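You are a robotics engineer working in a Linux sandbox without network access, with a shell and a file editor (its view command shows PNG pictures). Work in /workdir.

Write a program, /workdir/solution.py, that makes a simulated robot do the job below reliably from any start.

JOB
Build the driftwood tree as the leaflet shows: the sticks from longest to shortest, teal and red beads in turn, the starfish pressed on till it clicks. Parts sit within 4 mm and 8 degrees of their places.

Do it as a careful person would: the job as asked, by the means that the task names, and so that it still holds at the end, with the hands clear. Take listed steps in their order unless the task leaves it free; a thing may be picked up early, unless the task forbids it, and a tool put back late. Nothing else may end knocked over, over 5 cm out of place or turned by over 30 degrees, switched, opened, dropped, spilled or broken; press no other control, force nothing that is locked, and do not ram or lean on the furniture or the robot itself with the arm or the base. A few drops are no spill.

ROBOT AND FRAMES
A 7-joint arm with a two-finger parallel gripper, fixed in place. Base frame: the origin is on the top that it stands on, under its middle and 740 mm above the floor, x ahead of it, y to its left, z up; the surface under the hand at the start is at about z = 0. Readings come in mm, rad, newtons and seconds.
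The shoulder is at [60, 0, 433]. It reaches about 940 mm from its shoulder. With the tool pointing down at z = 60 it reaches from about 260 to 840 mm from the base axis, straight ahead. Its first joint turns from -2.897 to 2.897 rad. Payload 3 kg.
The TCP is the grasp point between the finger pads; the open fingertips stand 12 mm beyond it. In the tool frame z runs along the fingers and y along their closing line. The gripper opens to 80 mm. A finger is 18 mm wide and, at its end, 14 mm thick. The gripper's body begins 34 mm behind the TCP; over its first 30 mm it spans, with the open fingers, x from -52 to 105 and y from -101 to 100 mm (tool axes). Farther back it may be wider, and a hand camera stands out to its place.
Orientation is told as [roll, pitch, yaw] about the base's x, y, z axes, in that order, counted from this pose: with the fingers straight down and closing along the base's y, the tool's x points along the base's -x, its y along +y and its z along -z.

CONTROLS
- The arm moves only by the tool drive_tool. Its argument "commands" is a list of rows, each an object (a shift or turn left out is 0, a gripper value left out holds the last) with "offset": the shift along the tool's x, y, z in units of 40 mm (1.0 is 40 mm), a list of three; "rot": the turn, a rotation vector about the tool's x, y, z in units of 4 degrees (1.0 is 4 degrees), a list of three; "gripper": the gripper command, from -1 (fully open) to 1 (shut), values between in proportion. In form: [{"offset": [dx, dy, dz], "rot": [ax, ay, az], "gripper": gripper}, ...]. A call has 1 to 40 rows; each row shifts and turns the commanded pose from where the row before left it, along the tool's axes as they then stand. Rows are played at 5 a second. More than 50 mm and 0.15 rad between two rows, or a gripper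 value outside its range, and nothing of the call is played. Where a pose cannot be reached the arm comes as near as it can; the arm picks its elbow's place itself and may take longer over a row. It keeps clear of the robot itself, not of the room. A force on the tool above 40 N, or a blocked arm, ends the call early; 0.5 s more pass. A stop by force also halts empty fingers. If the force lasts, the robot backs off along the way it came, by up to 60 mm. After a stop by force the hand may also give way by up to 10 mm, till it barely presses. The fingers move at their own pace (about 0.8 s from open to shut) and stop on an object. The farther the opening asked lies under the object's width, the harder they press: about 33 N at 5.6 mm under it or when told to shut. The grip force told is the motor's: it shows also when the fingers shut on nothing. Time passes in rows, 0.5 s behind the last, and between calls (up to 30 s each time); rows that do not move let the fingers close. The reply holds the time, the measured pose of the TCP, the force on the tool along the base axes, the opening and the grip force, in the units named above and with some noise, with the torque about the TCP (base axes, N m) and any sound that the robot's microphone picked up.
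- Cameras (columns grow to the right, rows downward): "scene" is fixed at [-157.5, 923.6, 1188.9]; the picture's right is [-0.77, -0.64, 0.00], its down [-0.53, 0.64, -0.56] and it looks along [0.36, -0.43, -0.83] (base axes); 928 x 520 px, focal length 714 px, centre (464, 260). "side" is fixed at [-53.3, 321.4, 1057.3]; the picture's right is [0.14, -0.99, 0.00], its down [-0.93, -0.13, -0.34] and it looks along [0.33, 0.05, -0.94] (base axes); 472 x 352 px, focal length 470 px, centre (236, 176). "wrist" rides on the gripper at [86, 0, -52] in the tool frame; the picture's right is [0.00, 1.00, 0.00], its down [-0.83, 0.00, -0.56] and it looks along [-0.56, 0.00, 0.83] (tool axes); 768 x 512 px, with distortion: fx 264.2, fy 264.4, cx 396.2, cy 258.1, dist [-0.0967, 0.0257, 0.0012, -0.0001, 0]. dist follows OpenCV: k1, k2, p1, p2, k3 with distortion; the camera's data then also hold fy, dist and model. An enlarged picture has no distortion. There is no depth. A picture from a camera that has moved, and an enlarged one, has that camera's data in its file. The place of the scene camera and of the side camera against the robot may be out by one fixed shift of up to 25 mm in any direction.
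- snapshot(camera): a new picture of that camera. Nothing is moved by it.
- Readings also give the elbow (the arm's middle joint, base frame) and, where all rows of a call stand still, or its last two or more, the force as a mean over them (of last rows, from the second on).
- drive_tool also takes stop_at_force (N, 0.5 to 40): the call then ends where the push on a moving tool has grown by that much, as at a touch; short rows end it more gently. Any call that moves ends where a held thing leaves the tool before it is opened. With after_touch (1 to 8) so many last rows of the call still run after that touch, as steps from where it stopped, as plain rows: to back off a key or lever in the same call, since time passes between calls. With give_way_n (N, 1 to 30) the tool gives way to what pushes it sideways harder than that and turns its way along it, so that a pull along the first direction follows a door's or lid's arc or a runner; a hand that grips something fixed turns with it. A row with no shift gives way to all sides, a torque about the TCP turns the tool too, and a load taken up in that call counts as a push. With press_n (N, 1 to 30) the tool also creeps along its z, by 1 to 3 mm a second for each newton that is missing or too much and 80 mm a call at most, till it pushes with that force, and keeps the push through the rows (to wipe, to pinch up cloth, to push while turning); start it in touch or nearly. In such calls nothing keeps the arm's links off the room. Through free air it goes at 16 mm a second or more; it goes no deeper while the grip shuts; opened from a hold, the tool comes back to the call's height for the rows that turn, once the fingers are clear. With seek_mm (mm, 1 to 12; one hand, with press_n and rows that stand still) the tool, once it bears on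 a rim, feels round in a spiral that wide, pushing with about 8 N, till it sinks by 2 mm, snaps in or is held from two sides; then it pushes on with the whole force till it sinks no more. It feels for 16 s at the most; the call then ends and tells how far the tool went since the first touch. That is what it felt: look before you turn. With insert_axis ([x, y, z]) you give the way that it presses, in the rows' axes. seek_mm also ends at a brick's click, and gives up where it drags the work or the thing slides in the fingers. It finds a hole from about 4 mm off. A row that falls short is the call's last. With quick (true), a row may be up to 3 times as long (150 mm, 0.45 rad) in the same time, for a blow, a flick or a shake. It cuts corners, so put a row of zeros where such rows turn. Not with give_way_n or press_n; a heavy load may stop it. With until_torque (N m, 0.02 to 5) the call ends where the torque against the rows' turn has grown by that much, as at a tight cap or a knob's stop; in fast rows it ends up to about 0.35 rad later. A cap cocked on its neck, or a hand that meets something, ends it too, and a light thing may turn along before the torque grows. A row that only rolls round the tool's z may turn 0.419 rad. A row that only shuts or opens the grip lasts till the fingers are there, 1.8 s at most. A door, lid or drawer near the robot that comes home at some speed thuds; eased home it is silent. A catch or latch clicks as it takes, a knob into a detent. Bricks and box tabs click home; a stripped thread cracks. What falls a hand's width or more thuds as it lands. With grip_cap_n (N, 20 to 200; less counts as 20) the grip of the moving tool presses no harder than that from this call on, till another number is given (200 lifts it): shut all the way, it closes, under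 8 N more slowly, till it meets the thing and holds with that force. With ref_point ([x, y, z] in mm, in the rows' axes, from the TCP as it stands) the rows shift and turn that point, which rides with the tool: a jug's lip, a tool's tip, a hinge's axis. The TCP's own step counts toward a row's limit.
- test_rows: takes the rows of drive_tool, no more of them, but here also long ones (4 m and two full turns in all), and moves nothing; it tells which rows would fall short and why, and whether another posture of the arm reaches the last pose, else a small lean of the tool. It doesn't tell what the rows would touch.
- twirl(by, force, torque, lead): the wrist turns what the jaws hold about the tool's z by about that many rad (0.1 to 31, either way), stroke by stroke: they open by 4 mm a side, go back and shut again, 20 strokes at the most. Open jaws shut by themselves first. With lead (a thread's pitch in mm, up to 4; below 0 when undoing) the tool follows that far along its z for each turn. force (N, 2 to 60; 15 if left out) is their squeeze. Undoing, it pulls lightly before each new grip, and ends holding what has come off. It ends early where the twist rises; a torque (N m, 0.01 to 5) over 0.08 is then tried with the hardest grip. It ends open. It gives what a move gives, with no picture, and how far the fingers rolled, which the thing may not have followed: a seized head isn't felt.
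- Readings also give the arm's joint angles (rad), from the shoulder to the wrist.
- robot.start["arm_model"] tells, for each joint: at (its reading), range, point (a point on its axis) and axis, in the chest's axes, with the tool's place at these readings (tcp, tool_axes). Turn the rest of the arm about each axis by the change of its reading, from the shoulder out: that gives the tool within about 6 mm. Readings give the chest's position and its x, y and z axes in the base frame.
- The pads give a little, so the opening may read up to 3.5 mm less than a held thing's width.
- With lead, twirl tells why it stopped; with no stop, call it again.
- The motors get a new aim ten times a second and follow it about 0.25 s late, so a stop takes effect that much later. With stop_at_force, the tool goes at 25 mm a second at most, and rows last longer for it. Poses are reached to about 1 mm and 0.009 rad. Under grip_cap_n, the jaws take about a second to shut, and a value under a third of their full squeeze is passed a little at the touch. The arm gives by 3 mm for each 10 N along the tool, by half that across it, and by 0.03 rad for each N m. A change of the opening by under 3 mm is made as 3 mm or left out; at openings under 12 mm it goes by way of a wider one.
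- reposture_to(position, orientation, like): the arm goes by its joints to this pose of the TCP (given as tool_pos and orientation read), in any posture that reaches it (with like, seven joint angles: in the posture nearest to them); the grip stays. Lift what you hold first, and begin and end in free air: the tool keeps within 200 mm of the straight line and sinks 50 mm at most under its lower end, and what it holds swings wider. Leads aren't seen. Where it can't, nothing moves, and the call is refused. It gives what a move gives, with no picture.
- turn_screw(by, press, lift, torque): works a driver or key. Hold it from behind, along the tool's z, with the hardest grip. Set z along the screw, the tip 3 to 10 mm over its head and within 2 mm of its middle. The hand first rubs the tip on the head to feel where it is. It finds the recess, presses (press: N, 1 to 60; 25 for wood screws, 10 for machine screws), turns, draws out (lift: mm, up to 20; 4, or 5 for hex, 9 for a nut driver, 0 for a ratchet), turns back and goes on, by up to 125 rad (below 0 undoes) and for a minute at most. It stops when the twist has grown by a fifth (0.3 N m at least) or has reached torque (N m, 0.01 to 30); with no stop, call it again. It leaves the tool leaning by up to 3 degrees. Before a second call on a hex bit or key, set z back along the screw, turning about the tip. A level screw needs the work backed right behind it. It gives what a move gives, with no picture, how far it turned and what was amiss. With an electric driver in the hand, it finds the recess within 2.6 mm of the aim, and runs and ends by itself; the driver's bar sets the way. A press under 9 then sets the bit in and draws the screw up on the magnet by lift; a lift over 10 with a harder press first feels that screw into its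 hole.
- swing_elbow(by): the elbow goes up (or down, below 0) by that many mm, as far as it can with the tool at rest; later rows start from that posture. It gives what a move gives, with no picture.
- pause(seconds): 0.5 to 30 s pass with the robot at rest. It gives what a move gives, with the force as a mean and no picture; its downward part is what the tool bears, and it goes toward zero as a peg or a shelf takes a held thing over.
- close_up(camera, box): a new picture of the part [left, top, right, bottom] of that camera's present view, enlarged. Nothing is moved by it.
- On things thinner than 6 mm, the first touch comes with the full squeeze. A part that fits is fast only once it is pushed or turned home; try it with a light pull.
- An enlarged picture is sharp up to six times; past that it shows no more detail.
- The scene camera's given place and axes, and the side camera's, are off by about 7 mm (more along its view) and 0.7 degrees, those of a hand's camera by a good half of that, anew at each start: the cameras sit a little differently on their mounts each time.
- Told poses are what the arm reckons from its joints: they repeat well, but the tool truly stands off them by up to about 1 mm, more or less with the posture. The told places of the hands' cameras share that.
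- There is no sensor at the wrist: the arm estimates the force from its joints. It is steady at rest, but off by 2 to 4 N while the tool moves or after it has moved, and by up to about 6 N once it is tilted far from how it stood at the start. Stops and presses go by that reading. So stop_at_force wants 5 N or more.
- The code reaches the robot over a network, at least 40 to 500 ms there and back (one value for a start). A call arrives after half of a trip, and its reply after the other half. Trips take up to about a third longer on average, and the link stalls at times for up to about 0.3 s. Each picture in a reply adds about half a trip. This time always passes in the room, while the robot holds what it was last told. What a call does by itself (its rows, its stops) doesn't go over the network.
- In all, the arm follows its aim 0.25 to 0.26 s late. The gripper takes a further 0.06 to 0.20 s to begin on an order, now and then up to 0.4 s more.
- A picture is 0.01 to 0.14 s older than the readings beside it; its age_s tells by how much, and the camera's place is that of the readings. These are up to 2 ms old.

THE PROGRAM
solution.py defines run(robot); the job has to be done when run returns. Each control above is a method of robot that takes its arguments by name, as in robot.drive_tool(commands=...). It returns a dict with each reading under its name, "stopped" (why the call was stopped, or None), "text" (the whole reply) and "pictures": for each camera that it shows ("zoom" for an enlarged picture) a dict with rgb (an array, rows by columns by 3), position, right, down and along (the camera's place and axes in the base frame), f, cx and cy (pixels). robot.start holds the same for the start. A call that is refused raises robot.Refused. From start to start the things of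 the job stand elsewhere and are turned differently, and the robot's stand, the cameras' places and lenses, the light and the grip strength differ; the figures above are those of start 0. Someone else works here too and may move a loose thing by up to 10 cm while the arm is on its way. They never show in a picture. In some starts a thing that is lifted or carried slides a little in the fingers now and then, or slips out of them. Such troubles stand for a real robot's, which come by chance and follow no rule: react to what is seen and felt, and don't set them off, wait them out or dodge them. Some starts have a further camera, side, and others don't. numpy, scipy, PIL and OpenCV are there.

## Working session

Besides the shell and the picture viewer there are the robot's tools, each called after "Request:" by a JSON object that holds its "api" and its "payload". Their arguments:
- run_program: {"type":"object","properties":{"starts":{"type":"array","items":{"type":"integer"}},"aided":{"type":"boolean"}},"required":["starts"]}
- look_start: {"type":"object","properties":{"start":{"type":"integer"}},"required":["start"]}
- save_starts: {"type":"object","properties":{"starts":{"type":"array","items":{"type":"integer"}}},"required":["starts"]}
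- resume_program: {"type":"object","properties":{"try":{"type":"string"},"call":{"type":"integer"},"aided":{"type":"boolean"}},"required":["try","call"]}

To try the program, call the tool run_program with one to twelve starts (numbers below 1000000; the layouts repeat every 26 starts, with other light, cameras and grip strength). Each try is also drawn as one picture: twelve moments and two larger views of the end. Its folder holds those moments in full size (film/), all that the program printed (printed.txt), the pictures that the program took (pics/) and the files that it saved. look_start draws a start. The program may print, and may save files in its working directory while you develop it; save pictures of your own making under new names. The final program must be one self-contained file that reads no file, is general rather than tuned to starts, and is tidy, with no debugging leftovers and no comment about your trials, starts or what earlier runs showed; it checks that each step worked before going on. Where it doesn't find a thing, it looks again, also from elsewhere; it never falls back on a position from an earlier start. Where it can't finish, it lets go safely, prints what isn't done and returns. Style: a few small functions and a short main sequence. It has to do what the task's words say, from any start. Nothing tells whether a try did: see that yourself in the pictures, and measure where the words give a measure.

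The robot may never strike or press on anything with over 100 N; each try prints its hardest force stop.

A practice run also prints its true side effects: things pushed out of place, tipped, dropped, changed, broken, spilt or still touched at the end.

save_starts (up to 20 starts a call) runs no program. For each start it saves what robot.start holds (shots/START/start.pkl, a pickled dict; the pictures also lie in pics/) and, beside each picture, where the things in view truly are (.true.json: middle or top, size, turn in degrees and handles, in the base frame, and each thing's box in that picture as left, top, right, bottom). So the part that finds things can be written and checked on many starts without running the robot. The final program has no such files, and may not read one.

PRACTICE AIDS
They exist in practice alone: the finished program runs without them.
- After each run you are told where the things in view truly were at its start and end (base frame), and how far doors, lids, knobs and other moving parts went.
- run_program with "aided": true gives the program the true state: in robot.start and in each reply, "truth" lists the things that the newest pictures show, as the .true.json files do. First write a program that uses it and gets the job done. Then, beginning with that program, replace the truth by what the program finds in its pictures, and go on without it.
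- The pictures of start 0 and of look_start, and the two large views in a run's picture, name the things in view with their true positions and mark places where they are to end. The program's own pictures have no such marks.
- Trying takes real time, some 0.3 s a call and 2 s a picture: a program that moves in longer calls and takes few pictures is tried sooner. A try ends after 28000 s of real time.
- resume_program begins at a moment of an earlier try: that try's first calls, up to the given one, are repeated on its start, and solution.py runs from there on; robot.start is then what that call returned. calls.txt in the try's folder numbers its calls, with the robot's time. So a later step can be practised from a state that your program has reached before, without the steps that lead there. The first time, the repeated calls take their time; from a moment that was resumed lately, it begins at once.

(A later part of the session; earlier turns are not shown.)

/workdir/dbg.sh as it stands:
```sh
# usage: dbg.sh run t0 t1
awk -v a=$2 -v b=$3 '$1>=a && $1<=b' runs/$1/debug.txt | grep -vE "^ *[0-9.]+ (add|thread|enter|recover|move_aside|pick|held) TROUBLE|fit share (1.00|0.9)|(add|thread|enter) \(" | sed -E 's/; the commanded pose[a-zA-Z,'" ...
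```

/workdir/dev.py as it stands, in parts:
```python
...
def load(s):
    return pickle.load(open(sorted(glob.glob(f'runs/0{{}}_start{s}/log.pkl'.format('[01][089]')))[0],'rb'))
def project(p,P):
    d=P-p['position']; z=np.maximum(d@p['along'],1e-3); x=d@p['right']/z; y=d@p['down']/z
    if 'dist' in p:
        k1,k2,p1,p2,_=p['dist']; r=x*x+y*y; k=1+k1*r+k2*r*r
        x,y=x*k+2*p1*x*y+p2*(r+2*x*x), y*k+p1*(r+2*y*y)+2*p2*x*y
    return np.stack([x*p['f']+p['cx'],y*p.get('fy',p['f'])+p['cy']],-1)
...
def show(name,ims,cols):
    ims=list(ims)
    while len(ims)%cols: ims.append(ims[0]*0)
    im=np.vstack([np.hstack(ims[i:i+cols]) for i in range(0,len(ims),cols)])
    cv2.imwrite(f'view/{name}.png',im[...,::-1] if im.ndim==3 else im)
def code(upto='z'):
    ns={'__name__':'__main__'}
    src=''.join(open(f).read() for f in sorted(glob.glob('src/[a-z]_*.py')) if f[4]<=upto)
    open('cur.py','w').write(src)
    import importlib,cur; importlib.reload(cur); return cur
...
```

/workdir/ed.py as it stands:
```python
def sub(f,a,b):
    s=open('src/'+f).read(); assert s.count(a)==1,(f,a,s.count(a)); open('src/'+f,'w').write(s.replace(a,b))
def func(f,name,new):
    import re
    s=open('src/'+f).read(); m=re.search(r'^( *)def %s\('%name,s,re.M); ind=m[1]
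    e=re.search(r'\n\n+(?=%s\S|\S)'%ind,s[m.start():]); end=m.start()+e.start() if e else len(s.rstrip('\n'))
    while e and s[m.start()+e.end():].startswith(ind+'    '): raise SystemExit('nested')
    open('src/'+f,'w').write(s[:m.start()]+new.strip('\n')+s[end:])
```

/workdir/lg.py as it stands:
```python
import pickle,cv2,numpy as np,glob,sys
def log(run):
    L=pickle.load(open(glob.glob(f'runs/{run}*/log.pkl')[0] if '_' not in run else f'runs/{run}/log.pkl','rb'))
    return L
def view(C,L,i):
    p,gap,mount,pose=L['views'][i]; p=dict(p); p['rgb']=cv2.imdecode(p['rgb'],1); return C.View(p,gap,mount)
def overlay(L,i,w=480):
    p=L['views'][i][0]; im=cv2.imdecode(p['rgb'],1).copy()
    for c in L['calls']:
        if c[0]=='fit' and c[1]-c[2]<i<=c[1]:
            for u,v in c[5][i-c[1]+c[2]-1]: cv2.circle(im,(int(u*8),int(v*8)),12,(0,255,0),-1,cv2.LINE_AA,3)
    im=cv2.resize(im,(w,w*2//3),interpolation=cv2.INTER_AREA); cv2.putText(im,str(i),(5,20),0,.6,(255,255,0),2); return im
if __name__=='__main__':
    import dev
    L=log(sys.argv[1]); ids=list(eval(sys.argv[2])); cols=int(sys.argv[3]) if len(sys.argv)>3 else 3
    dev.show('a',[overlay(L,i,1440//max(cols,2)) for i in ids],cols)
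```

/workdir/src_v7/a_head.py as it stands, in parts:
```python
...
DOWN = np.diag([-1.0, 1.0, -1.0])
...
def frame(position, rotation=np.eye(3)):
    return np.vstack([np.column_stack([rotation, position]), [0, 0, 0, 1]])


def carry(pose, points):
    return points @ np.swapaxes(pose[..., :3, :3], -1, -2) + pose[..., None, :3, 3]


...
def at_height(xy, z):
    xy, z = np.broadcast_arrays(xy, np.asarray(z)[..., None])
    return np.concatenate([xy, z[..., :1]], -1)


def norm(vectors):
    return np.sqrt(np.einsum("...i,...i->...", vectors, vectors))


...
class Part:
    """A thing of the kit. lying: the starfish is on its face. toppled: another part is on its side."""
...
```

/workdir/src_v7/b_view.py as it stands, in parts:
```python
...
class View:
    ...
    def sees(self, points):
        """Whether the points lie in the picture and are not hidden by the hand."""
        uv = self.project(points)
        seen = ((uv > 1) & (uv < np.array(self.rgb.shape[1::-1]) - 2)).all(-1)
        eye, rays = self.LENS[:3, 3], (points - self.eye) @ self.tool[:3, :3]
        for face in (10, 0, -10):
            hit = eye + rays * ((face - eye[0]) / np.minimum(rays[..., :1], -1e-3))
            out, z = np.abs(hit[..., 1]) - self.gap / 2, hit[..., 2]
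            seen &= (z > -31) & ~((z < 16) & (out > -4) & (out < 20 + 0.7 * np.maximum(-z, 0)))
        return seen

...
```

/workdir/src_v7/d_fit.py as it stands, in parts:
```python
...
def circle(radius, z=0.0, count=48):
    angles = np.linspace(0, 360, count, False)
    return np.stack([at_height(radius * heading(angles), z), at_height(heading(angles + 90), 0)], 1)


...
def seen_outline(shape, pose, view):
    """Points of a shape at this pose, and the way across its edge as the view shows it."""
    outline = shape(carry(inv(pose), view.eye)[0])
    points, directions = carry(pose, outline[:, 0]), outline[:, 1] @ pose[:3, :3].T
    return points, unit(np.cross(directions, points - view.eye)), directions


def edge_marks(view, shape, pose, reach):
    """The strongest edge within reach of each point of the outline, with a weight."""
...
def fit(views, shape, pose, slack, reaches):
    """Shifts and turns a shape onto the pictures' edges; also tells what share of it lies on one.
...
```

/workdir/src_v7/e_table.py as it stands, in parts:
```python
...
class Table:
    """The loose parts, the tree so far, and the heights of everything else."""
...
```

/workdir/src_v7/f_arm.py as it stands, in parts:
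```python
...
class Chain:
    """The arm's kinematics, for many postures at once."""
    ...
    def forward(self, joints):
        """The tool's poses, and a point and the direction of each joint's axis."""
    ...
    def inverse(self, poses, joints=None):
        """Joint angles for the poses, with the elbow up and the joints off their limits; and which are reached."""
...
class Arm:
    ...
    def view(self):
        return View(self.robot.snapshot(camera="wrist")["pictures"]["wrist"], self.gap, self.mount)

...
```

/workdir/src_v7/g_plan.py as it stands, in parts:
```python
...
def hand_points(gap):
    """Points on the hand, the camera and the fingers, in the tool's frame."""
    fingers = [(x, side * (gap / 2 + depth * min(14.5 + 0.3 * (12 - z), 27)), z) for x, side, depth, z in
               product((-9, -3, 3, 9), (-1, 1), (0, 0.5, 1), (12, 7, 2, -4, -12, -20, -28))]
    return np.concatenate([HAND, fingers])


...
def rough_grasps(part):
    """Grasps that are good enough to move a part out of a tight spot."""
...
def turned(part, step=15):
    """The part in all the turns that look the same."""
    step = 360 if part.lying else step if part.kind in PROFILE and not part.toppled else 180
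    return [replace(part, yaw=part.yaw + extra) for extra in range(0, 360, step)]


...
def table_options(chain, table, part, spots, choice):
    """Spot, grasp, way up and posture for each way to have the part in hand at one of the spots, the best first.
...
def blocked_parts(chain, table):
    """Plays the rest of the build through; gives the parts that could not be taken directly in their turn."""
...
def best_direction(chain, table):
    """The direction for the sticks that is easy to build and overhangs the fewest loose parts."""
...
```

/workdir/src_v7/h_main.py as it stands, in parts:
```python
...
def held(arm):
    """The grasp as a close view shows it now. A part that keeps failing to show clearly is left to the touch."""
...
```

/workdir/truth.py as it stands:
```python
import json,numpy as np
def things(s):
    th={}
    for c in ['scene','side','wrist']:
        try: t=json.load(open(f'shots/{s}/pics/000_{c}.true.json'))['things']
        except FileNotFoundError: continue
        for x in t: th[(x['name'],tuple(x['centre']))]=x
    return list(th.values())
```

```bash
cd /workdir && sh dbg.sh 040_start137 455 480 200; echo ...; sh dbg.sh 040_start137 775 850 200; echo ...; sh dbg.sh 040_start137 980 1160 200 | grep -v "fit share"; cat runs/040_start137/printed.txt
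```

```text
  459.7 first_reachable () -> (<red [555.2 376.5] 315>, <grasp at [ 0.   0.  16.7] rv [ 0. 42.  0.] w 22.0>, (<pose [555.2 376.5  16.7] [-82.  42.]>)) [v 50]
  464.1    fit share 0.87 shift [ 0.23 -0.25 -3.32] turn [0. 0. 0.]
  464.1    fit share 0.68 shift [-0.3   0.5   0.21] turn [0. 0. 0.]
  464.1    fit share 0.87 shift [-0.67  0.6   1.54] turn [0. 0. 0.]
  464.1 measured <red [554.7 376.7] 315> [v 51]
  473.9 pick True [v 51]
  478.9    fit share 0.36 shift [ 2.16  0.85 -2.95] turn [ 4.5 -3.6  0. ]
  478.9    fit share 0.37 shift [1.36 0.04 1.3 ] turn [ 4.1 -4.4  0. ]
  478.9    fit share 0.36 shift [-0.76 -1.72  0.79] turn [-3.8  5.1 -0. ]
  478.9    fit share 0.24 shift [ 0.63 -0.17  4.34] turn [ 5.8 -4.4 -0. ]
  478.9    fit share 0.25 shift [ 0.8  -0.76  0.45] turn [-0.1 -1.3 -0. ]
  478.9    fit share 0.26 shift [ 0.72 -2.92 13.78] turn [  1.  -13.8  -0. ]
  478.9    fit share 0.38 shift [-0.91 -1.    1.98] turn [ 3.4 -5.  -0. ]
...
  784.1 pick True [v 90]
  788.6    fit share 0.39 shift [ 1.62  0.05 -2.47] turn [ 0.6 -1.   0. ]
  788.6    fit share 0.40 shift [ 0.7  -0.71  1.56] turn [ 0.7 -1.1 -0. ]
  788.6    fit share 0.39 shift [-1.3  -2.17  0.41] turn [-6.5  8.4 -0. ]
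  788.6    fit share 0.24 shift [-0.56 -0.62  4.72] turn [4.3 0.9 0. ]
  788.6    fit share 0.27 shift [ 1.43 -0.23 -2.85] turn [-1.3 -0.3  0. ]
  788.6    fit share 0.28 shift [ 0.09 -0.4   8.59] turn [ 9.8 -6.3  0. ]
  788.6    fit share 0.38 shift [-0.25 -0.42  1.92] turn [ 0.6 -1.   0. ]
  788.6 held <grasp at [ 0.3  0.1 14.3] rv [-0.3 41.9 -0.3] w 19.8> [v 91]
  792.8    fit share 0.81 shift [ 0.49 -0.5   0.  ] turn [0. 0. 0.]
  792.8    fit share 0.76 shift [-0.08  0.09 -0.2 ] turn [0. 0. 0.]
  792.8 rod_fit () -> [405.12 277.15] [v 93]
  792.8    fit share 0.39 shift [ 1.24 -0.1  -2.31] turn [ 1.  -0.9  0. ]
  792.8    fit share 0.38 shift [ 0.36 -1.    1.92] turn [ 0.6 -1.4 -0. ]
  792.8    fit share 0.35 shift [-1.65 -2.64  0.88] turn [-7.2  8.   0. ]
  792.8    fit share 0.30 shift [0.57 0.29 2.15] turn [ 6.6 -3.   0. ]
  792.8    fit share 0.28 shift [ 1.15 -0.85 -2.15] turn [-2.5 -1.3 -0. ]
  792.8    fit share 0.26 shift [ 1.64 -1.28  7.82] turn [  5.1 -13.8   0. ]
  792.8    fit share 0.38 shift [-0.32 -0.13  2.28] turn [ 0.2 -1.7  0. ]
  804.4 first_reachable () -> (<red [ 22. 458.] 95>, <grasp at [-0.1 -0.  15.9] rv [-0.3 41.9 -0.3] w 19.8>, (<pose [ 22.  457.9  15.9] [ 0. 42.]>)) [v 94]
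  810.9    reply stopped in row 6: touch[21.7, 457.9, 15.9] [2.1, -2.6, 0.4] 19.8 []
  810.9 touch_down () -> True [v 94]
  815.9 put_down () -> None [v 94]
  820.4 look_at (<red [ 22.4 458.6] 0>) -> True [v 95]
  820.4 recover (<red [ 22.4 458.6] 0>) -> None [v 95]
  825.2 look_at (<red [204.3 316.6] 0>) -> True [v 96]
  829.9 first_reachable () -> (<red [204.3 316.6] 60>, <grasp at [ 0.   0.  16.7] rv [ 0. 42.  0.] w 22.0>, (<pose [204.3 316.6  16.7] [-5. 42.]>)) [v 96]
  834.1    fit share 0.89 shift [ 0.32  0.91 -3.55] turn [0. 0. 0.]
  834.1    fit share 0.80 shift [-0.33  0.03  0.71] turn [0. 0. 0.]
  834.1    fit share 0.79 shift [-0.63 -0.49  0.7 ] turn [0. 0. 0.]
  834.1 measured <red [203.8 316.3] 60> [v 97]
  844.6 pick True [v 97]
  848.3    fit share 0.39 shift [ 1.42  0.08 -2.1 ] turn [ 1.  -0.7  0. ]
  848.3    fit share 0.38 shift [ 0.44 -0.58  1.83] turn [ 1.3 -0.6  0. ]
  848.3    fit share 0.39 shift [-1.47 -2.33  1.11] turn [-6.7  8.2  0. ]
  848.3    fit share 0.24 shift [ 1.15  1.93 -2.14] turn [ 9.2 -0.8  0. ]
  848.3    fit share 0.25 shift [ 1.36  0.62 -0.29] turn [ 4.6 -2.3 -0. ]
  848.3    fit share 0.28 shift [ 1.39 -3.21 13.74] turn [ -0.6 -16.9   0. ]
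  848.3    fit share 0.37 shift [ 0.   -0.59  2.81] turn [ 0.2 -1.4  0. ]
...
  983.5 measured <teal [736.7 147.8] 90> [v 117]
  995.1 pick True [v 117]
 1007.6 first_reachable () -> (<teal [ 26. 460.] 94>, <grasp at [-0.   0.7 16.2] rv [ 0.1 42.  -0.1] w 19.8>, (<pose [ 25.3 459.9  16.2] [ 0. 42.]>)) [v 118]
 1014.2    reply stopped in row 7: touch[25.0, 460.9, 15.8] [1.2, -2.7, 0.4] 19.8 []
 1014.2 touch_down () -> True [v 118]
 1019.1 put_down () -> None [v 118]
 1023.7 look_at (<teal [ 25.3 460.4] 0>) -> True [v 119]
 1023.7 recover (<teal [ 25.3 460.4] 0>) -> None [v 119]
 1031.0 look_at (<teal [559.2 230.9] 0>) -> True [v 120]
 1036.4 first_reachable () -> (<teal [559.2 230.9] 30>, <grasp at [ 0.   0.  16.7] rv [ 0. 42.  0.] w 22.0>, (<pose [559.2 230.9  16.7] [ 5. 42.]>)) [v 120]
 1040.5 measured <teal [558.4 230.9] 30> [v 121]
 1052.1 pick True [v 121]
 1062.4 first_reachable () -> (<teal [448.  42.] 6>, <grasp at [ 0.1 -0.1 16.6] rv [-0.1 41.9 -0.1] w 19.8>, (<pose [448.1  41.9  16.6] [ 0. 42.]>)) [v 122]
 1068.9    reply stopped in row 6: touch[447.4, 42.2, 16.1] [2.2, -1.1, 2.4] 19.8 []
 1068.9 touch_down () -> True [v 122]
 1073.9 put_down () -> None [v 122]
 1077.4 look_at (<teal [447.5  41.4] 0>) -> True [v 123]
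 1077.4 recover (<teal [447.5  41.4] 0>) -> None [v 123]
 1085.9 look_at (<teal [ 25.6 460.7] 0>) -> True [v 124]
 1090.5 first_reachable () -> (<teal [ 25.6 460.7] 90>, <grasp at [ 0.   0.  16.7] rv [ 0. 42.  0.] w 22.0>, (<pose [ 25.6 460.7  16.7] [-4. 42.]>)) [v 124]
 1094.6 measured <teal [ 25.1 460.1] 90> [v 125]
 1106.4 pick True [v 125]
 1121.2 first_reachable () -> (<teal [ 26. 460.] 94>, <grasp at [-0.8  0.2 16.1] rv [ 0.2 42.2 -0.2] w 19.8>, (<pose [ 25.9 459.2  16.1] [ 0. 42.]>)) [v 126]
 1127.9    reply stopped in row 7: touch[26.2, 459.8, 16.3] [1.0, -2.7, 0.5] 19.8 []
 1127.9 touch_down () -> True [v 126]
 1133.0 put_down () -> None [v 126]
 1137.7 look_at (<teal [ 26.8 462.9] 0>) -> True [v 127]
 1137.7 recover (<teal [ 26.8 462.9] 0>) -> None [v 127]
 1146.4 look_at (<teal [447.6  41.2] 0>) -> True [v 128]
 1151.0 first_reachable () -> (<teal [447.6  41.2] 0>, <grasp at [-0.   0.  16.5] rv [ 0. 25.  0.] w 22.0>, (<pose [447.6  41.2  16.5] [-6. 25.]>)) [v 128]
 1155.2 measured <teal [447.3  41.9] 0> [v 129]
Trying again: the red has slipped.
Trying again: the teal is not where it was seen.
Trying again: the red has slipped.
Trying again: the red has slipped.
Trying again: the teal has slipped.
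Trying again: the teal has slipped.
Trying again: the teal has slipped.
The tree is built.
```

```bash
cd /workdir && python3 lg.py 040_start137 '[52,91,94,98,118,122]' 3; cat dev.py | head -40; cat t20.py; cat t21.py
```

```text
import glob,pickle,cv2,numpy as np
from truth import things
def load(s):
    return pickle.load(open(sorted(glob.glob(f'runs/0{{}}_start{s}/log.pkl'.format('[01][089]')))[0],'rb'))
def project(p,P):
    d=P-p['position']; z=np.maximum(d@p['along'],1e-3); x=d@p['right']/z; y=d@p['down']/z
    if 'dist' in p:
        k1,k2,p1,p2,_=p['dist']; r=x*x+y*y; k=1+k1*r+k2*r*r
        x,y=x*k+2*p1*x*y+p2*(r+2*x*x), y*k+p1*(r+2*y*y)+2*p2*x*y
    return np.stack([x*p['f']+p['cx'],y*p.get('fy',p['f'])+p['cy']],-1)
def flat(p,c,half,res,z=0):
    g=np.arange(-half,half+res/2,res); X,Y=np.meshgrid(c[0]+g,c[1]+g,indexing='ij')
    uv=project(p,np.stack([X,Y,0*X+z],-1)).astype('f4')
    return cv2.remap(p['rgb'],uv[...,0],uv[...,1],cv2.INTER_CUBIC)
def show(name,ims,cols):
    ims=list(ims)
    while len(ims)%cols: ims.append(ims[0]*0)
    im=np.vstack([np.hstack(ims[i:i+cols]) for i in range(0,len(ims),cols)])
    cv2.imwrite(f'view/{name}.png',im[...,::-1] if im.ndim==3 else im)
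def code(upto='z'):
    ns={'__name__':'__main__'}
    src=''.join(open(f).read() for f in sorted(glob.glob('src/[a-z]_*.py')) if f[4]<=upto)
    open('cur.py','w').write(src)
    import importlib,cur; importlib.reload(cur); return cur
def load2(s):
    return pickle.load(open(sorted(glob.glob(f'runs/*_start{s}/log.pkl'),key=lambda f:f[5:8] not in PAIRS)[0],'rb'))
PAIRS=('010',)
def truth_parts(s):
    out=[]
    for t in things(s):
        n=t['name']; k={'stone tree stand':'stand','trunk piece':'trunk','driftwood stick':'stick','teal bead':'teal','red bead':'red'}.get(n)
        if k: out.append((k,np.array(t['centre'][:2],float),t))
    return out
def true_mount(C,s,pics):
    T=[t for t in truth_parts(s) if t[0]!='stand']; V=[C.View(p,80,np.eye(4)) for r,p in pics]; obs=[]
    for v in V:
        for q in C.parts_in(C.Plan(v)):
            d=[np.linalg.norm(q.xy-t[1]) for t in T]; i=np.argmin(d)
            if d[i]<22 and T[i][0]==q.kind: obs.append((v,v.project(np.r_[q.xy,C.HEIGHT[q.kind]]),np.r_[T[i][1],C.HEIGHT[q.kind]]))
    def res(m):
import dev,lg,numpy as np,sys,pickle,cv2,multiprocessing as mp
cv2.setNumThreads(1)
C=dev.code(); from cur import *
D=pickle.load(open('view/held.pkl','rb'))
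def one(k):
    run,i,kind,n,(p,gap,mount,pose),meant,t,tilt=D[k]
    p=dict(p); p['rgb']=cv2.imdecode(p['rgb'],1); v=View(p,gap,mount); roll=10*(kind in PROFILE)
    return hole_fit(v,kind,meant,np.array([3,3,2,roll,roll,0]))
with mp.Pool(mp.cpu_count()) as pool: R=pool.map(one,range(len(D)))
pickle.dump(R,open(f'view/R_{sys.argv[1]}.pkl','wb')); print(sum(r is None for r in R),len(R))
import dev,lg,numpy as np,sys,pickle,cv2,re,glob,multiprocessing as mp
cv2.setNumThreads(1)
C=dev.code(); from cur import *
D=[]
for d in sorted(glob.glob('runs/03[89]*')):
    L=lg.log(d[5:])
    for l in open(d+'/debug.txt'):
        m=re.search(r'measured \(<([a-z]+)(\d*) \[(.*?)\] (-?\d+)>\) -> (None|<\S+ \[(.*?)\]).*view (\d+)',l)
        if m and m[1]!='star': D.append((d[5:],int(m[7]),Part(m[1],np.array(m[3].split(),float),float(m[4]),float(m[2] or 0)),None if m[5]=='None' else np.array(m[6].split(),float),L['views'][int(m[7])]))
class A:
    def close_view(s,*a): return s.v
def one(k):
    run,i,spot,res,(p,gap,mount,pose)=D[k]
    p=dict(p); p['rgb']=cv2.imdecode(p['rgb'],1); a=A(); a.v=View(p,gap,mount)
    r=measured(a,spot)
    out=[]
    if (r is None)!=(res is None) or (r is not None and norm(r.xy-res)>0.5) or res is None: out.append(('same',run,i,spot.kind,res,r and np.round(r.xy,1)))
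    if res is not None:
        w=heading(spot.yaw) if spot.length else unit(a.v.axes[:2,0])
        s=replace(spot,xy=res+(23 if k%2 else -23)*w); r=measured(a,s)
        if r and norm(r.xy-s.xy)<11: out.append(('false',run,i,spot.kind,np.round(r.xy-s.xy,1)))
    return out
with mp.Pool(2) as pool: R=pool.map(one,range(len(D)))
print(len(D))
for r in R:
    for x in r: print(*x)
```

View /workdir/view/a.png

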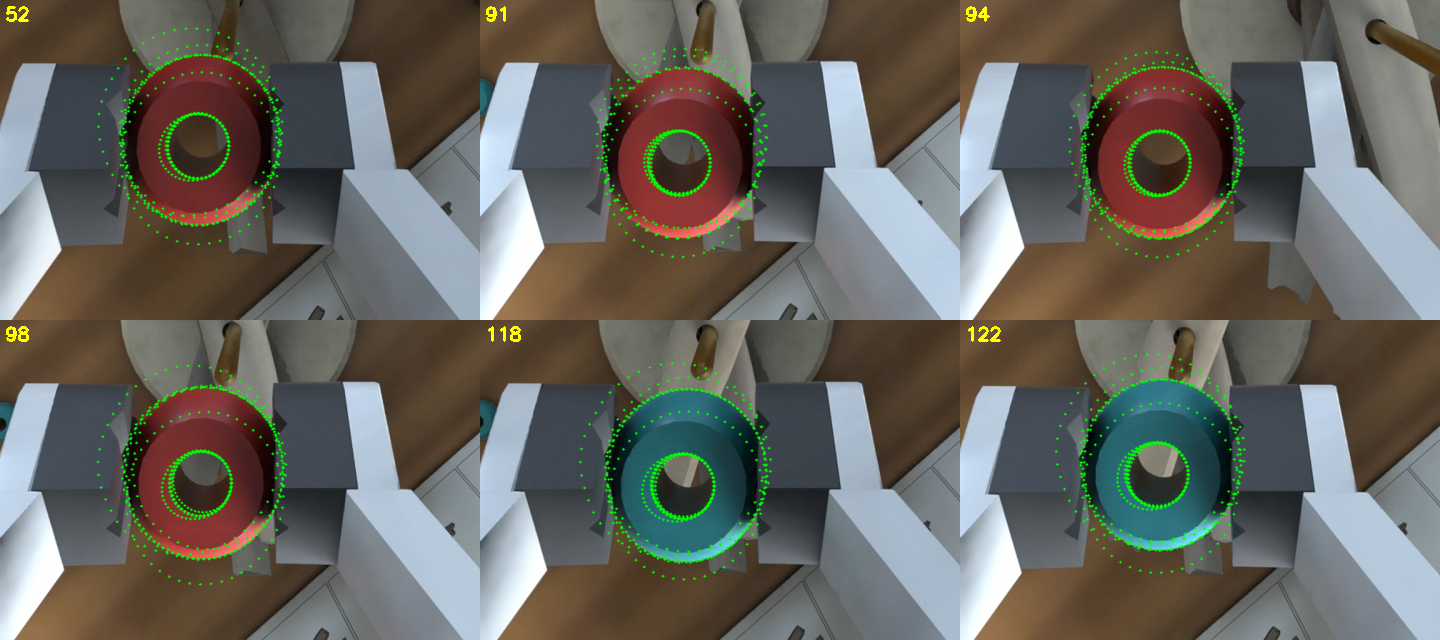

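```bash
cd /workdir && cat > t22.py <<'E'
import dev,lg,numpy as np,sys,pickle,cv2,re,glob
# best share of each held() call, by kind, from the logs of runs 040
for d in sorted(glob.glob('runs/040*')):
    out={}; shares=[]; kind=None
    for l in open(d+'/debug.txt'):
        m=re.search(r'fit share ([\d.]+)',l)
        if m: shares.append(float(m[1])); continue
        m=re.search(r'pick \(<([a-z]+)',l)
        if m: kind=m[1]
        if ' held ' in l and kind!='star' and shares:
            out.setdefault('bead' if kind in('teal','red') else kind,[]).append(max(shares)*(-1 if 'TROUBLE' in l else 1))
        if 'reply' not in l: shares=[]
    print(d[5:],{k:(round(min(abs(x) for x in v),2),round(float(np.median(np.abs(v))),2),[ -x for x in v if x<0]) for k,v in out.items()})
E
python3 - < t22.py; cat heldset.py
```

```text
040_start117 {'trunk': (0.56, 0.56, []), 'stick': (0.89, 0.95, []), 'bead': (0.61, 0.67, [])}
040_start130 {'trunk': (0.7, 0.7, []), 'stick': (0.75, 0.99, []), 'bead': (0.64, 0.69, [])}
040_start132 {'trunk': (0.61, 0.63, []), 'stick': (0.93, 1.0, []), 'bead': (0.48, 0.53, [])}
040_start134 {'trunk': (0.69, 0.69, []), 'stick': (0.68, 0.86, []), 'bead': (0.52, 0.55, [])}
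040_start135 {'trunk': (0.68, 0.69, []), 'stick': (0.8, 1.0, []), 'bead': (0.55, 0.59, [])}
040_start137 {'trunk': (0.6, 0.61, []), 'stick': (0.63, 0.98, []), 'bead': (0.35, 0.4, [0.38, 0.39, 0.39, 0.39, 0.39, 0.4])}
040_start138 {'trunk': (0.66, 0.68, []), 'stick': (0.8, 0.97, []), 'bead': (0.63, 0.69, [])}
040_start144 {'trunk': (0.69, 0.69, []), 'stick': (0.78, 0.92, []), 'bead': (0.47, 0.53, [])}
040_start145 {'trunk': (0.64, 0.65, []), 'stick': (0.77, 0.97, []), 'bead': (0.63, 0.66, [])}
040_start148 {'trunk': (0.69, 0.69, []), 'stick': (0.83, 1.0, []), 'bead': (0.61, 0.67, [])}
040_start149 {'trunk': (0.44, 0.45, []), 'stick': (0.81, 0.97, []), 'bead': (0.44, 0.47, [])}
040_start150 {'trunk': (0.65, 0.65, []), 'stick': (0.95, 1.0, []), 'bead': (0.56, 0.57, [])}
import lg,dev,cv2,numpy as np,re,pickle,sys,glob
C=dev.code(); out=[]
for d in sorted(glob.glob(sys.argv[1])):
    run=d[5:]
    try: L=lg.log(run)
    except Exception: continue
    lines=open(d+'/debug.txt').read().split('\n'); g=None; last=0; n=0
    for l in lines:
        m=re.search(r'first_reachable \(\) -> \(<([a-z]+)\d* .*?<grasp at \[(.*?)\] rv \[(.*?)\]',l)
        if m: g=(m[1],np.array(m[2].split(),float),np.array(m[3].split(),float))
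        if re.match(r' *[\d.]+ pick .*True',l): picked=g; n=0
        v=re.search(r'view (\d+)\]',l)
        if re.match(r' *[\d.]+ held ',l) and picked[0]!='star':
            i=int(v[1]) if v else last+1
            tool=C.frame(picked[1],C.DOWN@C.spin(picked[2])); pose=L['views'][i][3]
            T=L.get('truth',{}).get(i) or []
            t=[t for t in T if t['centre'][2]>262]
            out.append((run,i,picked[0],n,L['views'][i],pose@np.linalg.inv(tool),t[0] if t else None,picked[2][1])); n+=1; last=i
        if v: last=int(v[1])
pickle.dump(out,open('view/held.pkl','wb')); print(len(out))
```

```bash
cd /workdir && cat > t23.py <<'E'
import dev,lg,numpy as np,sys,pickle,cv2
C=dev.code(); from cur import *
ims=[]
for run,i,kind in (('040_start137',98,'red'),('040_start137',118,'teal')):
    L=lg.log(run); v=lg.view(C,L,i)
    cs=[c for c in L['calls'] if c[0]=='fit' and c[1]==i]
    shape=partial(upright_outline,kind)
    best=max((fit([v],shape,c[4],np.array([3,3,2,10,10,0]),(0.6,0.4)) for c in cs),key=lambda p:p[1]); print(best[1])
    pl,ac,w=edge_marks(v,shape,best[0],0.4); pts=seen_outline(shape,best[0],v)[0]
    print(np.round(w,1)); print(np.round(((pts-pl)*ac).sum(1),2))
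    im=v.rgb.copy()
    for (u,vv),ww in zip(v.project(pts),w): cv2.circle(im,(int(u*8),int(vv*8)),12,(0,255,0) if ww>0.5 else (255,255,0),-1,cv2.LINE_AA,3)
    ims.append(im)
print(ims[0].shape)
dev.show('a',[cv2.resize(i,(768,512)) for i in ims],2)
E
python3 - < t23.py
```

```text
0.39199866468957173
[0.  0.  1.  1.  1.  1.  1.  1.  1.  1.  1.  1.  1.  1.  0.9 1.  1.  1.
 1.  1.  1.  1.  0.  0.  0.  0.  0.  0.  0.  0.  0.  0.  0.  0.  0.  0.
 0.  0.  0.  0.  0.  0.  0.  0.  0.  0.  0.  0.  0.  0.  0.  0.  0.  0.
 0.  0.  0.  0.  0.  1.  1.  1.  1.  1.  1.  1.  1.  0.9 0.6 0.2 0.2 0.2
 0.4 1.  0.9 1.  1.  1.  1.  1.  1.  1.  1.  0.  0.  0.  0.  0.  0.  0.
 0.  0.  0.  0.  0.  0. ]
[-0.1  -0.1  -0.07 -0.07 -0.04  0.    0.    0.    0.    0.    0.04  0.
  0.    0.   -0.03  0.04  0.03  0.    0.   -0.04 -0.04 -0.07 -0.07 -0.07
 -0.11 -0.1  -0.11 -0.1  -0.11 -0.1  -0.14 -0.17 -0.25 -0.25 -0.25 -0.21
 -0.28 -0.21 -0.18 -0.17 -0.14 -0.14 -0.18 -0.14 -0.14 -0.14 -0.11 -0.11
 -0.35 -0.07 -0.42 -0.14  0.11  0.04  0.14  0.07  0.1   0.04  0.03 -0.03
  0.07  0.    0.04 -0.03  0.   -0.03 -0.03  0.21  0.39  0.7   0.77  0.73
  0.53  0.07  0.14 -0.04 -0.1  -0.07 -0.04 -0.04  0.    0.    0.07  0.04
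  0.11  0.07  0.14  0.11  0.14  0.18  0.21  0.14 -0.07  0.28  0.03 -0.04]
0.399882568980466
[0.  0.  1.  1.  1.  1.  1.  1.  1.  1.  1.  1.  1.  1.  1.  1.  1.  1.
 1.  1.  1.  1.  0.  0.  0.  0.  0.  0.  0.  0.  0.  0.  0.  0.  0.  0.
 0.  0.  0.  0.  0.  0.  0.  0.  0.  0.  0.  0.  0.  0.  0.  0.  0.  0.
 0.  0.  0.  0.  0.  1.  1.  1.  1.  1.  1.  1.  1.  0.9 0.7 0.2 0.1 0.2
 0.7 0.9 1.  1.  1.  1.  1.  1.  1.  1.  1.  0.  0.  0.  0.  0.  0.  0.
 0.  0.  0.  0.  0.  0. ]
[-0.11 -0.07 -0.07 -0.07 -0.03 -0.03 -0.03 -0.03  0.    0.    0.04  0.04
  0.    0.    0.    0.    0.04  0.   -0.04 -0.03 -0.04  0.    0.   -0.04
 -0.07 -0.07 -0.1  -0.11 -0.1  -0.11 -0.14 -0.21 -0.21 -0.17 -0.21 -0.28
 -0.31 -0.25 -0.21 -0.21 -0.17 -0.18 -0.17 -0.14 -0.14 -0.14 -0.1  -0.11
 -0.35 -0.14 -0.42  0.21  0.11  0.07  0.1   0.1   0.1   0.07  0.07  0.04
  0.04  0.    0.   -0.03 -0.03 -0.07 -0.07  0.21  0.35  0.04  0.81  0.74
 -0.03  0.14  0.1  -0.04 -0.1  -0.07 -0.07 -0.04  0.    0.    0.03  0.03
  0.07  0.07  0.14  0.1   0.17  0.1   0.24  0.21 -0.03 -0.39  0.07  0.11]
(512, 768, 3)
```

View /workdir/view/a.png

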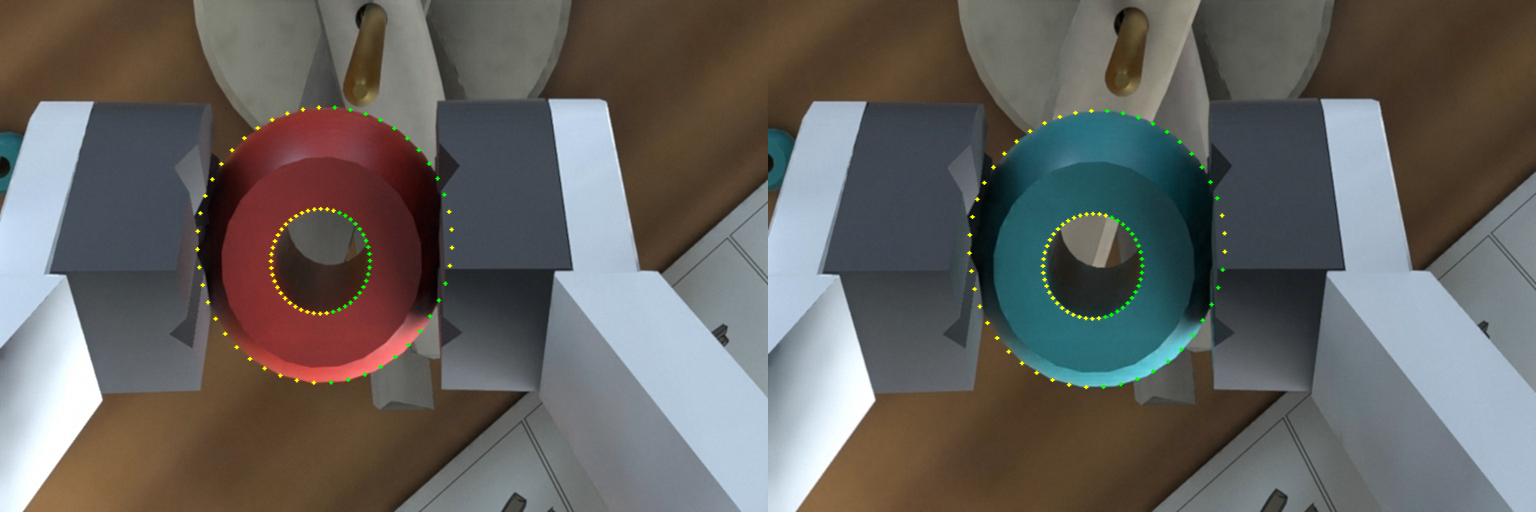

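```bash
cd /workdir && python3 - <<'E'
import lg,glob,numpy as np
from scipy.spatial.transform import Rotation as R
for d in sorted(glob.glob('runs/040*')):
    L=lg.log(d[5:]); m=L['views'][-1][2]; print(d[5:],np.round(m[:3,3],1),np.round(R.from_matrix(m[:3,:3]).as_rotvec(degrees=True),2))
E
python3 - <<'E'
import os; os.chdir('/workdir')
from ed import *
sub('b_view.py','eye, rays = self.LENS[:3, 3], (points - self.eye) @ self.tool[:3, :3]','eye, rays = carry(inv(self.tool), self.eye)[0], (points - self.eye) @ self.tool[:3, :3]')
E
python3 - < t23.py | grep -v '^[ \[]'
```

```text
040_start117 [0.8 3.3 6.7] [-0.22 -0.08 -0.07]
040_start130 [-1.4  1.1  1.3] [ 0.14  0.3  -0.19]
040_start132 [2.9 3.6 0. ] [ 0.85 -0.15 -0.37]
040_start134 [3.1 0.9 1.8] [ 0.06  0.49 -0.12]
040_start135 [-2.7  1.6 -2. ] [ 0.37 -0.16  0.15]
040_start137 [ 6.4 -1.5 -2.4] [ 0.05 -0.12  0.33]
040_start138 [-1.9 -0.2 -7.4] [ 0.2  -0.49 -0.35]
040_start144 [-4.5 -1.1 -1.6] [-0.01  0.07 -0.44]
040_start145 [-1.2 -2.2  5.2] [ 0.13  0.08 -0.36]
040_start148 [-1.9 -0.7 -3.3] [-0.3  -0.24  0.15]
040_start149 [ 4.1  0.7 12.1] [-0.27  0.27 -0.29]
040_start150 [2.  1.1 8.8] [0.53 0.09 0.02]
0.6687365813097393
0.6594417830186333
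(512, 768, 3)
```

```bash
cd /workdir && awk '{print}' runs/040_start150/calls.txt | awk '/17[0-9]\.|18[0-9]\./' | head -20; cp solution.py /tmp/sol_dev.py; cat > solution.py <<'E'
import pickle
def run(robot):
    print({k:v for k,v in robot.start.items() if k in('joint angles','tool_pos','orientation','elbow','stopped')})
    pickle.dump({k:v for k,v in robot.start.items() if k!='pictures'},open('s.pkl','wb'))
    for c in ('scene','side','wrist'):
        try: robot.snapshot(camera=c)
        except robot.Refused: pass
E
```

```text
76 170.7 s drive_tool
77 170.8 s snapshot
78 175.0 s drive_tool
79 176.7 s reposture_to
80 176.7 s test_rows
81 177.7 s drive_tool
82 180.9 s drive_tool
83 182.5 s pause
84 184.8 s drive_tool
85 188.4 s drive_tool
689 1170.3 s drive_tool
690 1170.4 s close_up
691 1171.8 s drive_tool
692 1171.9 s close_up
693 1172.2 s close_up
694 1174.4 s drive_tool
695 1175.2 s drive_tool
696 1175.9 s drive_tool
697 1177.7 s drive_tool
698 1179.0 s drive_tool
```

Request:
{"api": "resume_program", "payload": {"try": "040_start150", "call": 82}}

```text
start 150: the program ran to its end; ended at 181 s after 3 calls; force stops 0; side effects: none; picture: runs/041_start150/film.png
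truly, at the start (base frame, mm): stone tree stand middle [428.0, -23.0, 137.0], turned 35.0 degrees; trunk piece middle [303.0, 29.0, 14.0], turned 170.0 degrees; driftwood stick middle [679.0, 132.0, 8.0], turned 40.0 degrees; teal bead middle [364.0, 117.0, 7.0], turned 143.0 degrees; driftwood stick middle [345.0, -253.0, 8.0], turned -42.0 degrees; red bead middle [215.0, -284.0, 7.0], turned -46.0 degrees; driftwood stick middle [565.0, 264.0, 8.0], turned -174.0 degrees; teal bead middle [260.0, 147.0, 7.0], turned -117.0 degrees; driftwood stick middle [503.0, 66.0, 8.0], turned -46.0 degrees; red bead middle [80.0, -286.0, 7.0], turned 64.0 degrees; driftwood stick middle [115.0, -169.0, 8.0], turned -48.0 degrees; teal bead middle [313.0, -298.0, 7.0], turned -159.0 degrees; driftwood stick middle [493.0, -128.0, 8.0], turned -138.0 degrees; red bead middle [345.0, 167.0, 7.0], turned -87.0 degrees; driftwood stick middle [413.0, -190.0, 8.0], turned 162.0 degrees; teal bead middle [279.0, 84.0, 7.0], turned -150.0 degrees
truly, at the end (base frame, mm): stone tree stand middle [428.0, -23.0, 137.0], turned 35.0 degrees; trunk piece middle [428.0, -23.0, 49.0], turned 40.0 degrees; driftwood stick middle [679.0, 132.0, 8.0], turned 40.0 degrees; teal bead middle [364.0, 117.0, 7.0], turned 143.0 degrees; driftwood stick middle [345.0, -253.0, 8.0], turned -42.0 degrees; red bead middle [215.0, -284.0, 7.0], turned -46.0 degrees; driftwood stick middle [565.0, 264.0, 8.0], turned -174.0 degrees; teal bead middle [260.0, 147.0, 7.0], turned -117.0 degrees; driftwood stick middle [503.0, 66.0, 8.0], turned -46.0 degrees; red bead middle [80.0, -286.0, 7.0], turned 64.0 degrees; driftwood stick middle [115.0, -169.0, 8.0], turned -48.0 degrees; teal bead middle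 [313.0, -298.0, 7.0], turned -159.0 degrees; driftwood stick middle [493.0, -128.0, 8.0], turned -138.0 degrees; red bead middle [345.0, 167.0, 7.0], turned -87.0 degrees; driftwood stick middle [413.0, -190.0, 8.0], turned 162.0 degrees; teal bead middle [279.0, 84.0, 7.0], turned -150.0 degrees
{'stopped': 'stopped in row 10: the arm was blocked (forearm on something outside); the commanded pose is now the measured one', 'tool_pos': [493.0, -129.6, 145.5], 'orientation': [0.009, 0.262, 3.044], 'joint angles': [-0.469, 0.384, 0.227, 2.651, 0.335, -0.152, -3.649], 'elbow': [239.9, -71.1, 696.1]}
```

```bash
cd /workdir && ls runs/041_start150/pics && cat > t24.py <<'E'
import dev,lg,numpy as np,pickle,cv2,glob
C=dev.code(); from cur import *
L=lg.log('040_start150'); ch=Chain(L['start'])
s=pickle.load(open('runs/041_start150/s.pkl','rb')); q=np.array(s['joint angles'])
pose=frame(s['tool_pos'],Rotation.from_euler('xyz',s['orientation']).as_matrix()@DOWN)
qi=ch.inverse(pose[None])[0][0]; print(q,np.round(qi,3), ch.low, ch.high)
def balls(q):
    tool,points,axes=ch.forward(q[None])
    b=[(tool[:, :3, 3] - back * tool[:, :3, 2], 50) for back in (180, 238)]
    b+=[(points[:, 5] - back * axes[:, 4] + side * axes[:, 5], radius) for back, side, radius in ((0, -3, 54), (0, 38, 54), (0, 79, 54), (65, 80, 38), (115, 75, 38), (165, 55, 46), (210, 0, 62), (290, 0, 62))]
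    return b
rod=at_height(np.array([428,-23.]),np.arange(35,275.1,5))
for qq in q,qi:
    print([ (np.round(m[0]).tolist(),round(norm(rod-m[0]).min()-r-3,1)) for m,r in balls(qq)])
    print('hand',norm(carry(pose,hand_points(68))[:,None]-rod).min())
ims=[cv2.imread(f)[...,::-1] for f in sorted(glob.glob('runs/041_start150/pics/*.png'))]
print([i.shape for i in ims])
E
python3 - < t24.py
```

```text
102_scene.json
102_scene.png
103_side.json
103_side.png
104_wrist.json
104_wrist.png
[-0.469  0.384  0.227  2.651  0.335 -0.152 -3.649] [-0.44   0.38   0.096  2.662 -0.143 -0.156 -3.255] [-2.86234 -1.72788 -2.86234  0.10472 -2.86234 -0.57596 -3.64774] [2.86234 1.72788 2.86234 3.03687 2.86234 3.12414 2.07694]
[([447.0, -123.0, 319.0], np.float64(58.3)), ([432.0, -121.0, 375.0], np.float64(87.6)), ([369.0, -75.0, 325.0], np.float64(36.2)), ([392.0, -41.0, 330.0], np.float64(11.2)), ([414.0, -7.0, 335.0], np.float64(6.1)), ([406.0, -10.0, 399.0], np.float64(85.7)), ([397.0, -17.0, 448.0], np.float64(134.9)), ([379.0, -36.0, 495.0], np.float64(176.8)), ([343.0, -83.0, 533.0], np.float64(213.5)), ([332.0, -87.0, 612.0], np.float64(291.6))]
hand 16.35062691136692
[([447.0, -123.0, 319.0], np.float64(58.4)), ([432.0, -121.0, 375.0], np.float64(87.7)), ([356.0, -107.0, 323.0], np.float64(63.7)), ([365.0, -67.0, 324.0], np.float64(34.3)), ([373.0, -27.0, 324.0], np.float64(17.0)), ([366.0, -26.0, 389.0], np.float64(88.7)), ([360.0, -31.0, 439.0], np.float64(136.4)), ([350.0, -50.0, 488.0], np.float64(179.3)), ([334.0, -104.0, 532.0], np.float64(219.9)), ([325.0, -104.0, 611.0], np.float64(295.5))]
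hand 16.35062691136692
[(520, 928, 3), (352, 472, 3), (512, 768, 3)]
```

```bash
cd /workdir && cp /tmp/sol_dev.py solution.py; cat t13.py; echo ------; cat t17.py; echo; grep -l "arm was blocked" runs/0[234]*/debug.txt | while read f; do echo $f; grep "arm was blocked" $f | cut -c1-110; done
```

```text
import dev,lg,numpy as np,sys,time
C=dev.code(); from cur import *
run,xy=sys.argv[1],eval(sys.argv[2])
L=lg.log(run)
chain=Chain(L['start'])
parts,stand,cl=L['tables'][0]
table=Table(); table.parts,table.stand,table.clutter=[Part(**p) for p in parts],Part(**stand),np.float32(cl); table.proven[:]=1
part=min(table.parts,key=lambda p:norm(p.xy-xy)); print(part)
for s,g,w,j in islice(table_options(chain,table,part,turned(part,5),rough_grasps(part)),6):
    print('option',np.round(polar(w[0])[2:]),np.round(w[2][:3,3]-w[0][:3,3]),round(g.cost,1),round(g.opening))
rate=table.crowding(part); rows=[]; G=rough_grasps(part); S=turned(part)
poses=np.array([spot.pose()@g.drag@inv(g.hold) for g in G for spot in S]); J,OK=chain.inverse(poses); print('   reachable',OK.sum(),'of',len(OK))
for k in range(len(OK)):
    g,spot,pose=G[k//len(S)],S[k%len(S)],poses[k]
    hp=np.concatenate([hand_points(g.opening),carry(g.hold,part_points(part))]); P=carry(pose,hp)
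    bad=rate(P[:,None])==3; B=chain.bulk(J[k:k+1])[0]; bb=rate(B[:,None])==3
    rows.append((bad.sum()+bb.sum(),OK[k],np.round(polar(pose)[1:4]),np.round(pose[:2,3]-part.xy),round(g.cost,1),bad.sum(),np.round(hp[bad][:1]),np.round(P[bad][:1]),bb.sum(),np.nonzero(bb)[0][:1]//110,np.round(B[bb][:1]),np.round(J[k],2)))
for ok in (True,False):
  for r in sorted([r for r in rows if r[1]==ok],key=lambda r:r[0])[:10]: print('   ',*r)
------
import dev,lg,numpy as np,sys,time
C=dev.code(); from cur import *
run,xy=sys.argv[1],eval(sys.argv[2])
L=lg.log(run)
chain=Chain(L['start'])
parts,stand,cl=L['tables'][0]
table=Table(); table.parts,table.stand,table.clutter=[Part(**p) for p in parts],Part(**stand),np.float32(cl); table.proven[:]=1
part=min(table.parts,key=lambda p:norm(p.xy-xy)); print(part, table.stand)
rate=table.crowding(part)
for tilt,x in ((35,0),(40,0),(45,0),(48,2),(51,4),(54,5)):
    g=grasp_at(part,(x,0),0,tilt,22,0)
    S=[replace(part,yaw=y) for y in range(30,140,3)]
    poses=np.array([s.pose()@inv(g.hold) for s in S])
    hc=hand_costs(rate,poses,part,g); c,J=arm_costs(chain,rate,poses,hc)
    print(tilt,''.join('h' if not np.isfinite(h) else 'a' if not np.isfinite(cc) else 'W' if way_up(chain,rate,s,g,p,j) else '.' for h,cc,s,p,j in zip(hc,c,S,poses,J)))
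for tilt,yaw in ((40,63),(40,66),(45,66),(45,63)):
  g=grasp_at(part,(0,0),0,tilt,22,0); s=replace(part,yaw=yaw); pose=s.pose()@inv(g.hold)
  J=chain.inverse(pose[None])[0][0]
  azimuth, distance, _, tilt, _ = polar(pose)
  lift, back = part.bulk()[2] + 22 - pose[2, 3], -14 * (tilt > 48) * pose[:2, 2]
  print(tilt,yaw,lift)
  for angle in (0,35,-35,-55,75,-75,-95,120,-120,180):
    shift=max(350 - distance, 60) * heading(azimuth + angle)
    top = raised(frame(at_height(shift, 0)) @ pose)
    corners = pose[:3, 3] + [(0, 0, 0), (*back, lift), (*(shift * 55 / max(norm(shift), 55)), lift + 3), (*shift, 200)]
    corners = [*corners, top[:3, 3]]
    poses = np.array([frame(point, pose[:3, :3]) for point in along(corners, 14)[1:]])
    hc=hand_costs(rate, poses, s, g)
    costs, angles = arm_costs(chain, rate, poses, hc, J)
    ok=chain.inverse(poses,np.tile(J,(len(poses),1)))[1]
    print('  ',angle,''.join('h' if not np.isfinite(h) else 'r' if not o else 'a' if not np.isfinite(cc) else '.' for h,cc,o in zip(hc,costs,ok)), round(polar(top)[1]))

runs/040_start150/debug.txt
  180.9    reply stopped in row 10: the arm was blocked (forearm on something outside); the commanded pose is 
  180.9 pick TROUBLE the arm was stopped: stopped in row 10: the arm was blocked (forearm on something outside
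  180.9 move_aside TROUBLE the arm was stopped: stopped in row 10: the arm was blocked (forearm on something o
```

View /workdir/runs/041_start150/pics/102_scene.png

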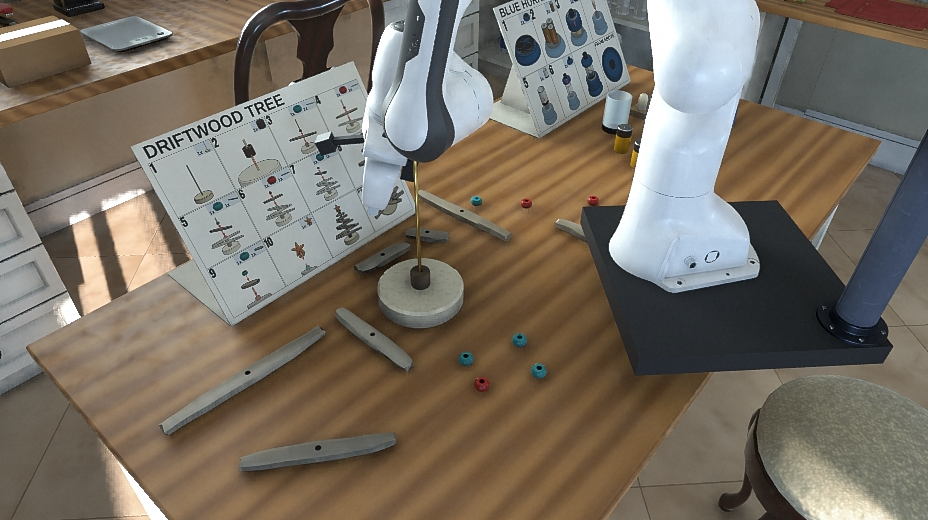

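```bash
cd /workdir && cat > t25.py <<'E'
import dev,lg,numpy as np,sys,time,glob,re,multiprocessing as mp,cv2
cv2.setNumThreads(1)
C=dev.code(); from cur import *
runs={}
for d in sorted(glob.glob('runs/0[34]*')):
    if d[5:8] in('041',): continue
    try:
        L=lg.log(d[5:])
        if L.get('tables') and len(L['tables'][0][0])==16: runs[int(d.split('start')[1])%26]=d[5:]
    except Exception: pass
def one(k):
    L=lg.log(runs[k]); chain=Chain(L['start'])
    parts,stand,cl=L['tables'][0]
    table=Table(); table.parts,table.stand,table.clutter=[Part(**p) for p in parts],Part(**stand),np.float32(cl); table.proven[:]=1
    table.direction=best_direction(chain,table)
    out=[]
    for p in blocked_parts(chain,table):
        o=next(table_options(chain,table,p,turned(p,5),rough_grasps(p)),None)
        out.append(f"{p.kind}{int(p.length) or ''}{'' if o else '!'}")
    return k,runs[k],table.direction,out
with mp.Pool(2) as pool:
    for r in pool.imap(one,sorted(runs)): print(*r,flush=True)
E
time python3 - < t25.py > /tmp/before.txt; cat /tmp/before.txt
```

```text
0 040_start130 60 ['stick168', 'star']
1 039_start105 72 []
2 040_start132 24 ['stick228', 'stick168']
3 039_start107 24 ['red', 'star']
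4 040_start134 72 ['stick78', 'star']
5 040_start135 120 ['stick78', 'star']
7 040_start137 48 ['stick78', 'star']
8 040_start138 156 ['stick168', 'star']
9 039_start113 96 ['star']
10 039_start114 132 ['star']
11 038_start37 0 []
12 039_start116 24 ['star']
13 040_start117 72 ['stick78', 'star']
14 040_start144 48 []
15 040_start145 132 ['stick198']
16 039_start120 12 ['teal', 'teal', 'star']
17 039_start121 36 ['teal', 'star!']
18 040_start148 132 ['teal']
19 040_start149 36 ['red']
20 040_start150 168 ['stick108', 'star!']
21 039_start125 36 ['teal', 'stick228', 'star']
22 039_start126 120 ['red', 'star']
23 038_start49 120 ['teal!', 'stick78']
24 036_start24 84 ['red', 'star']
25 039_start129 132 ['red']
real	4m51.373s
user	8m47.418s
sys	0m18.139s
```

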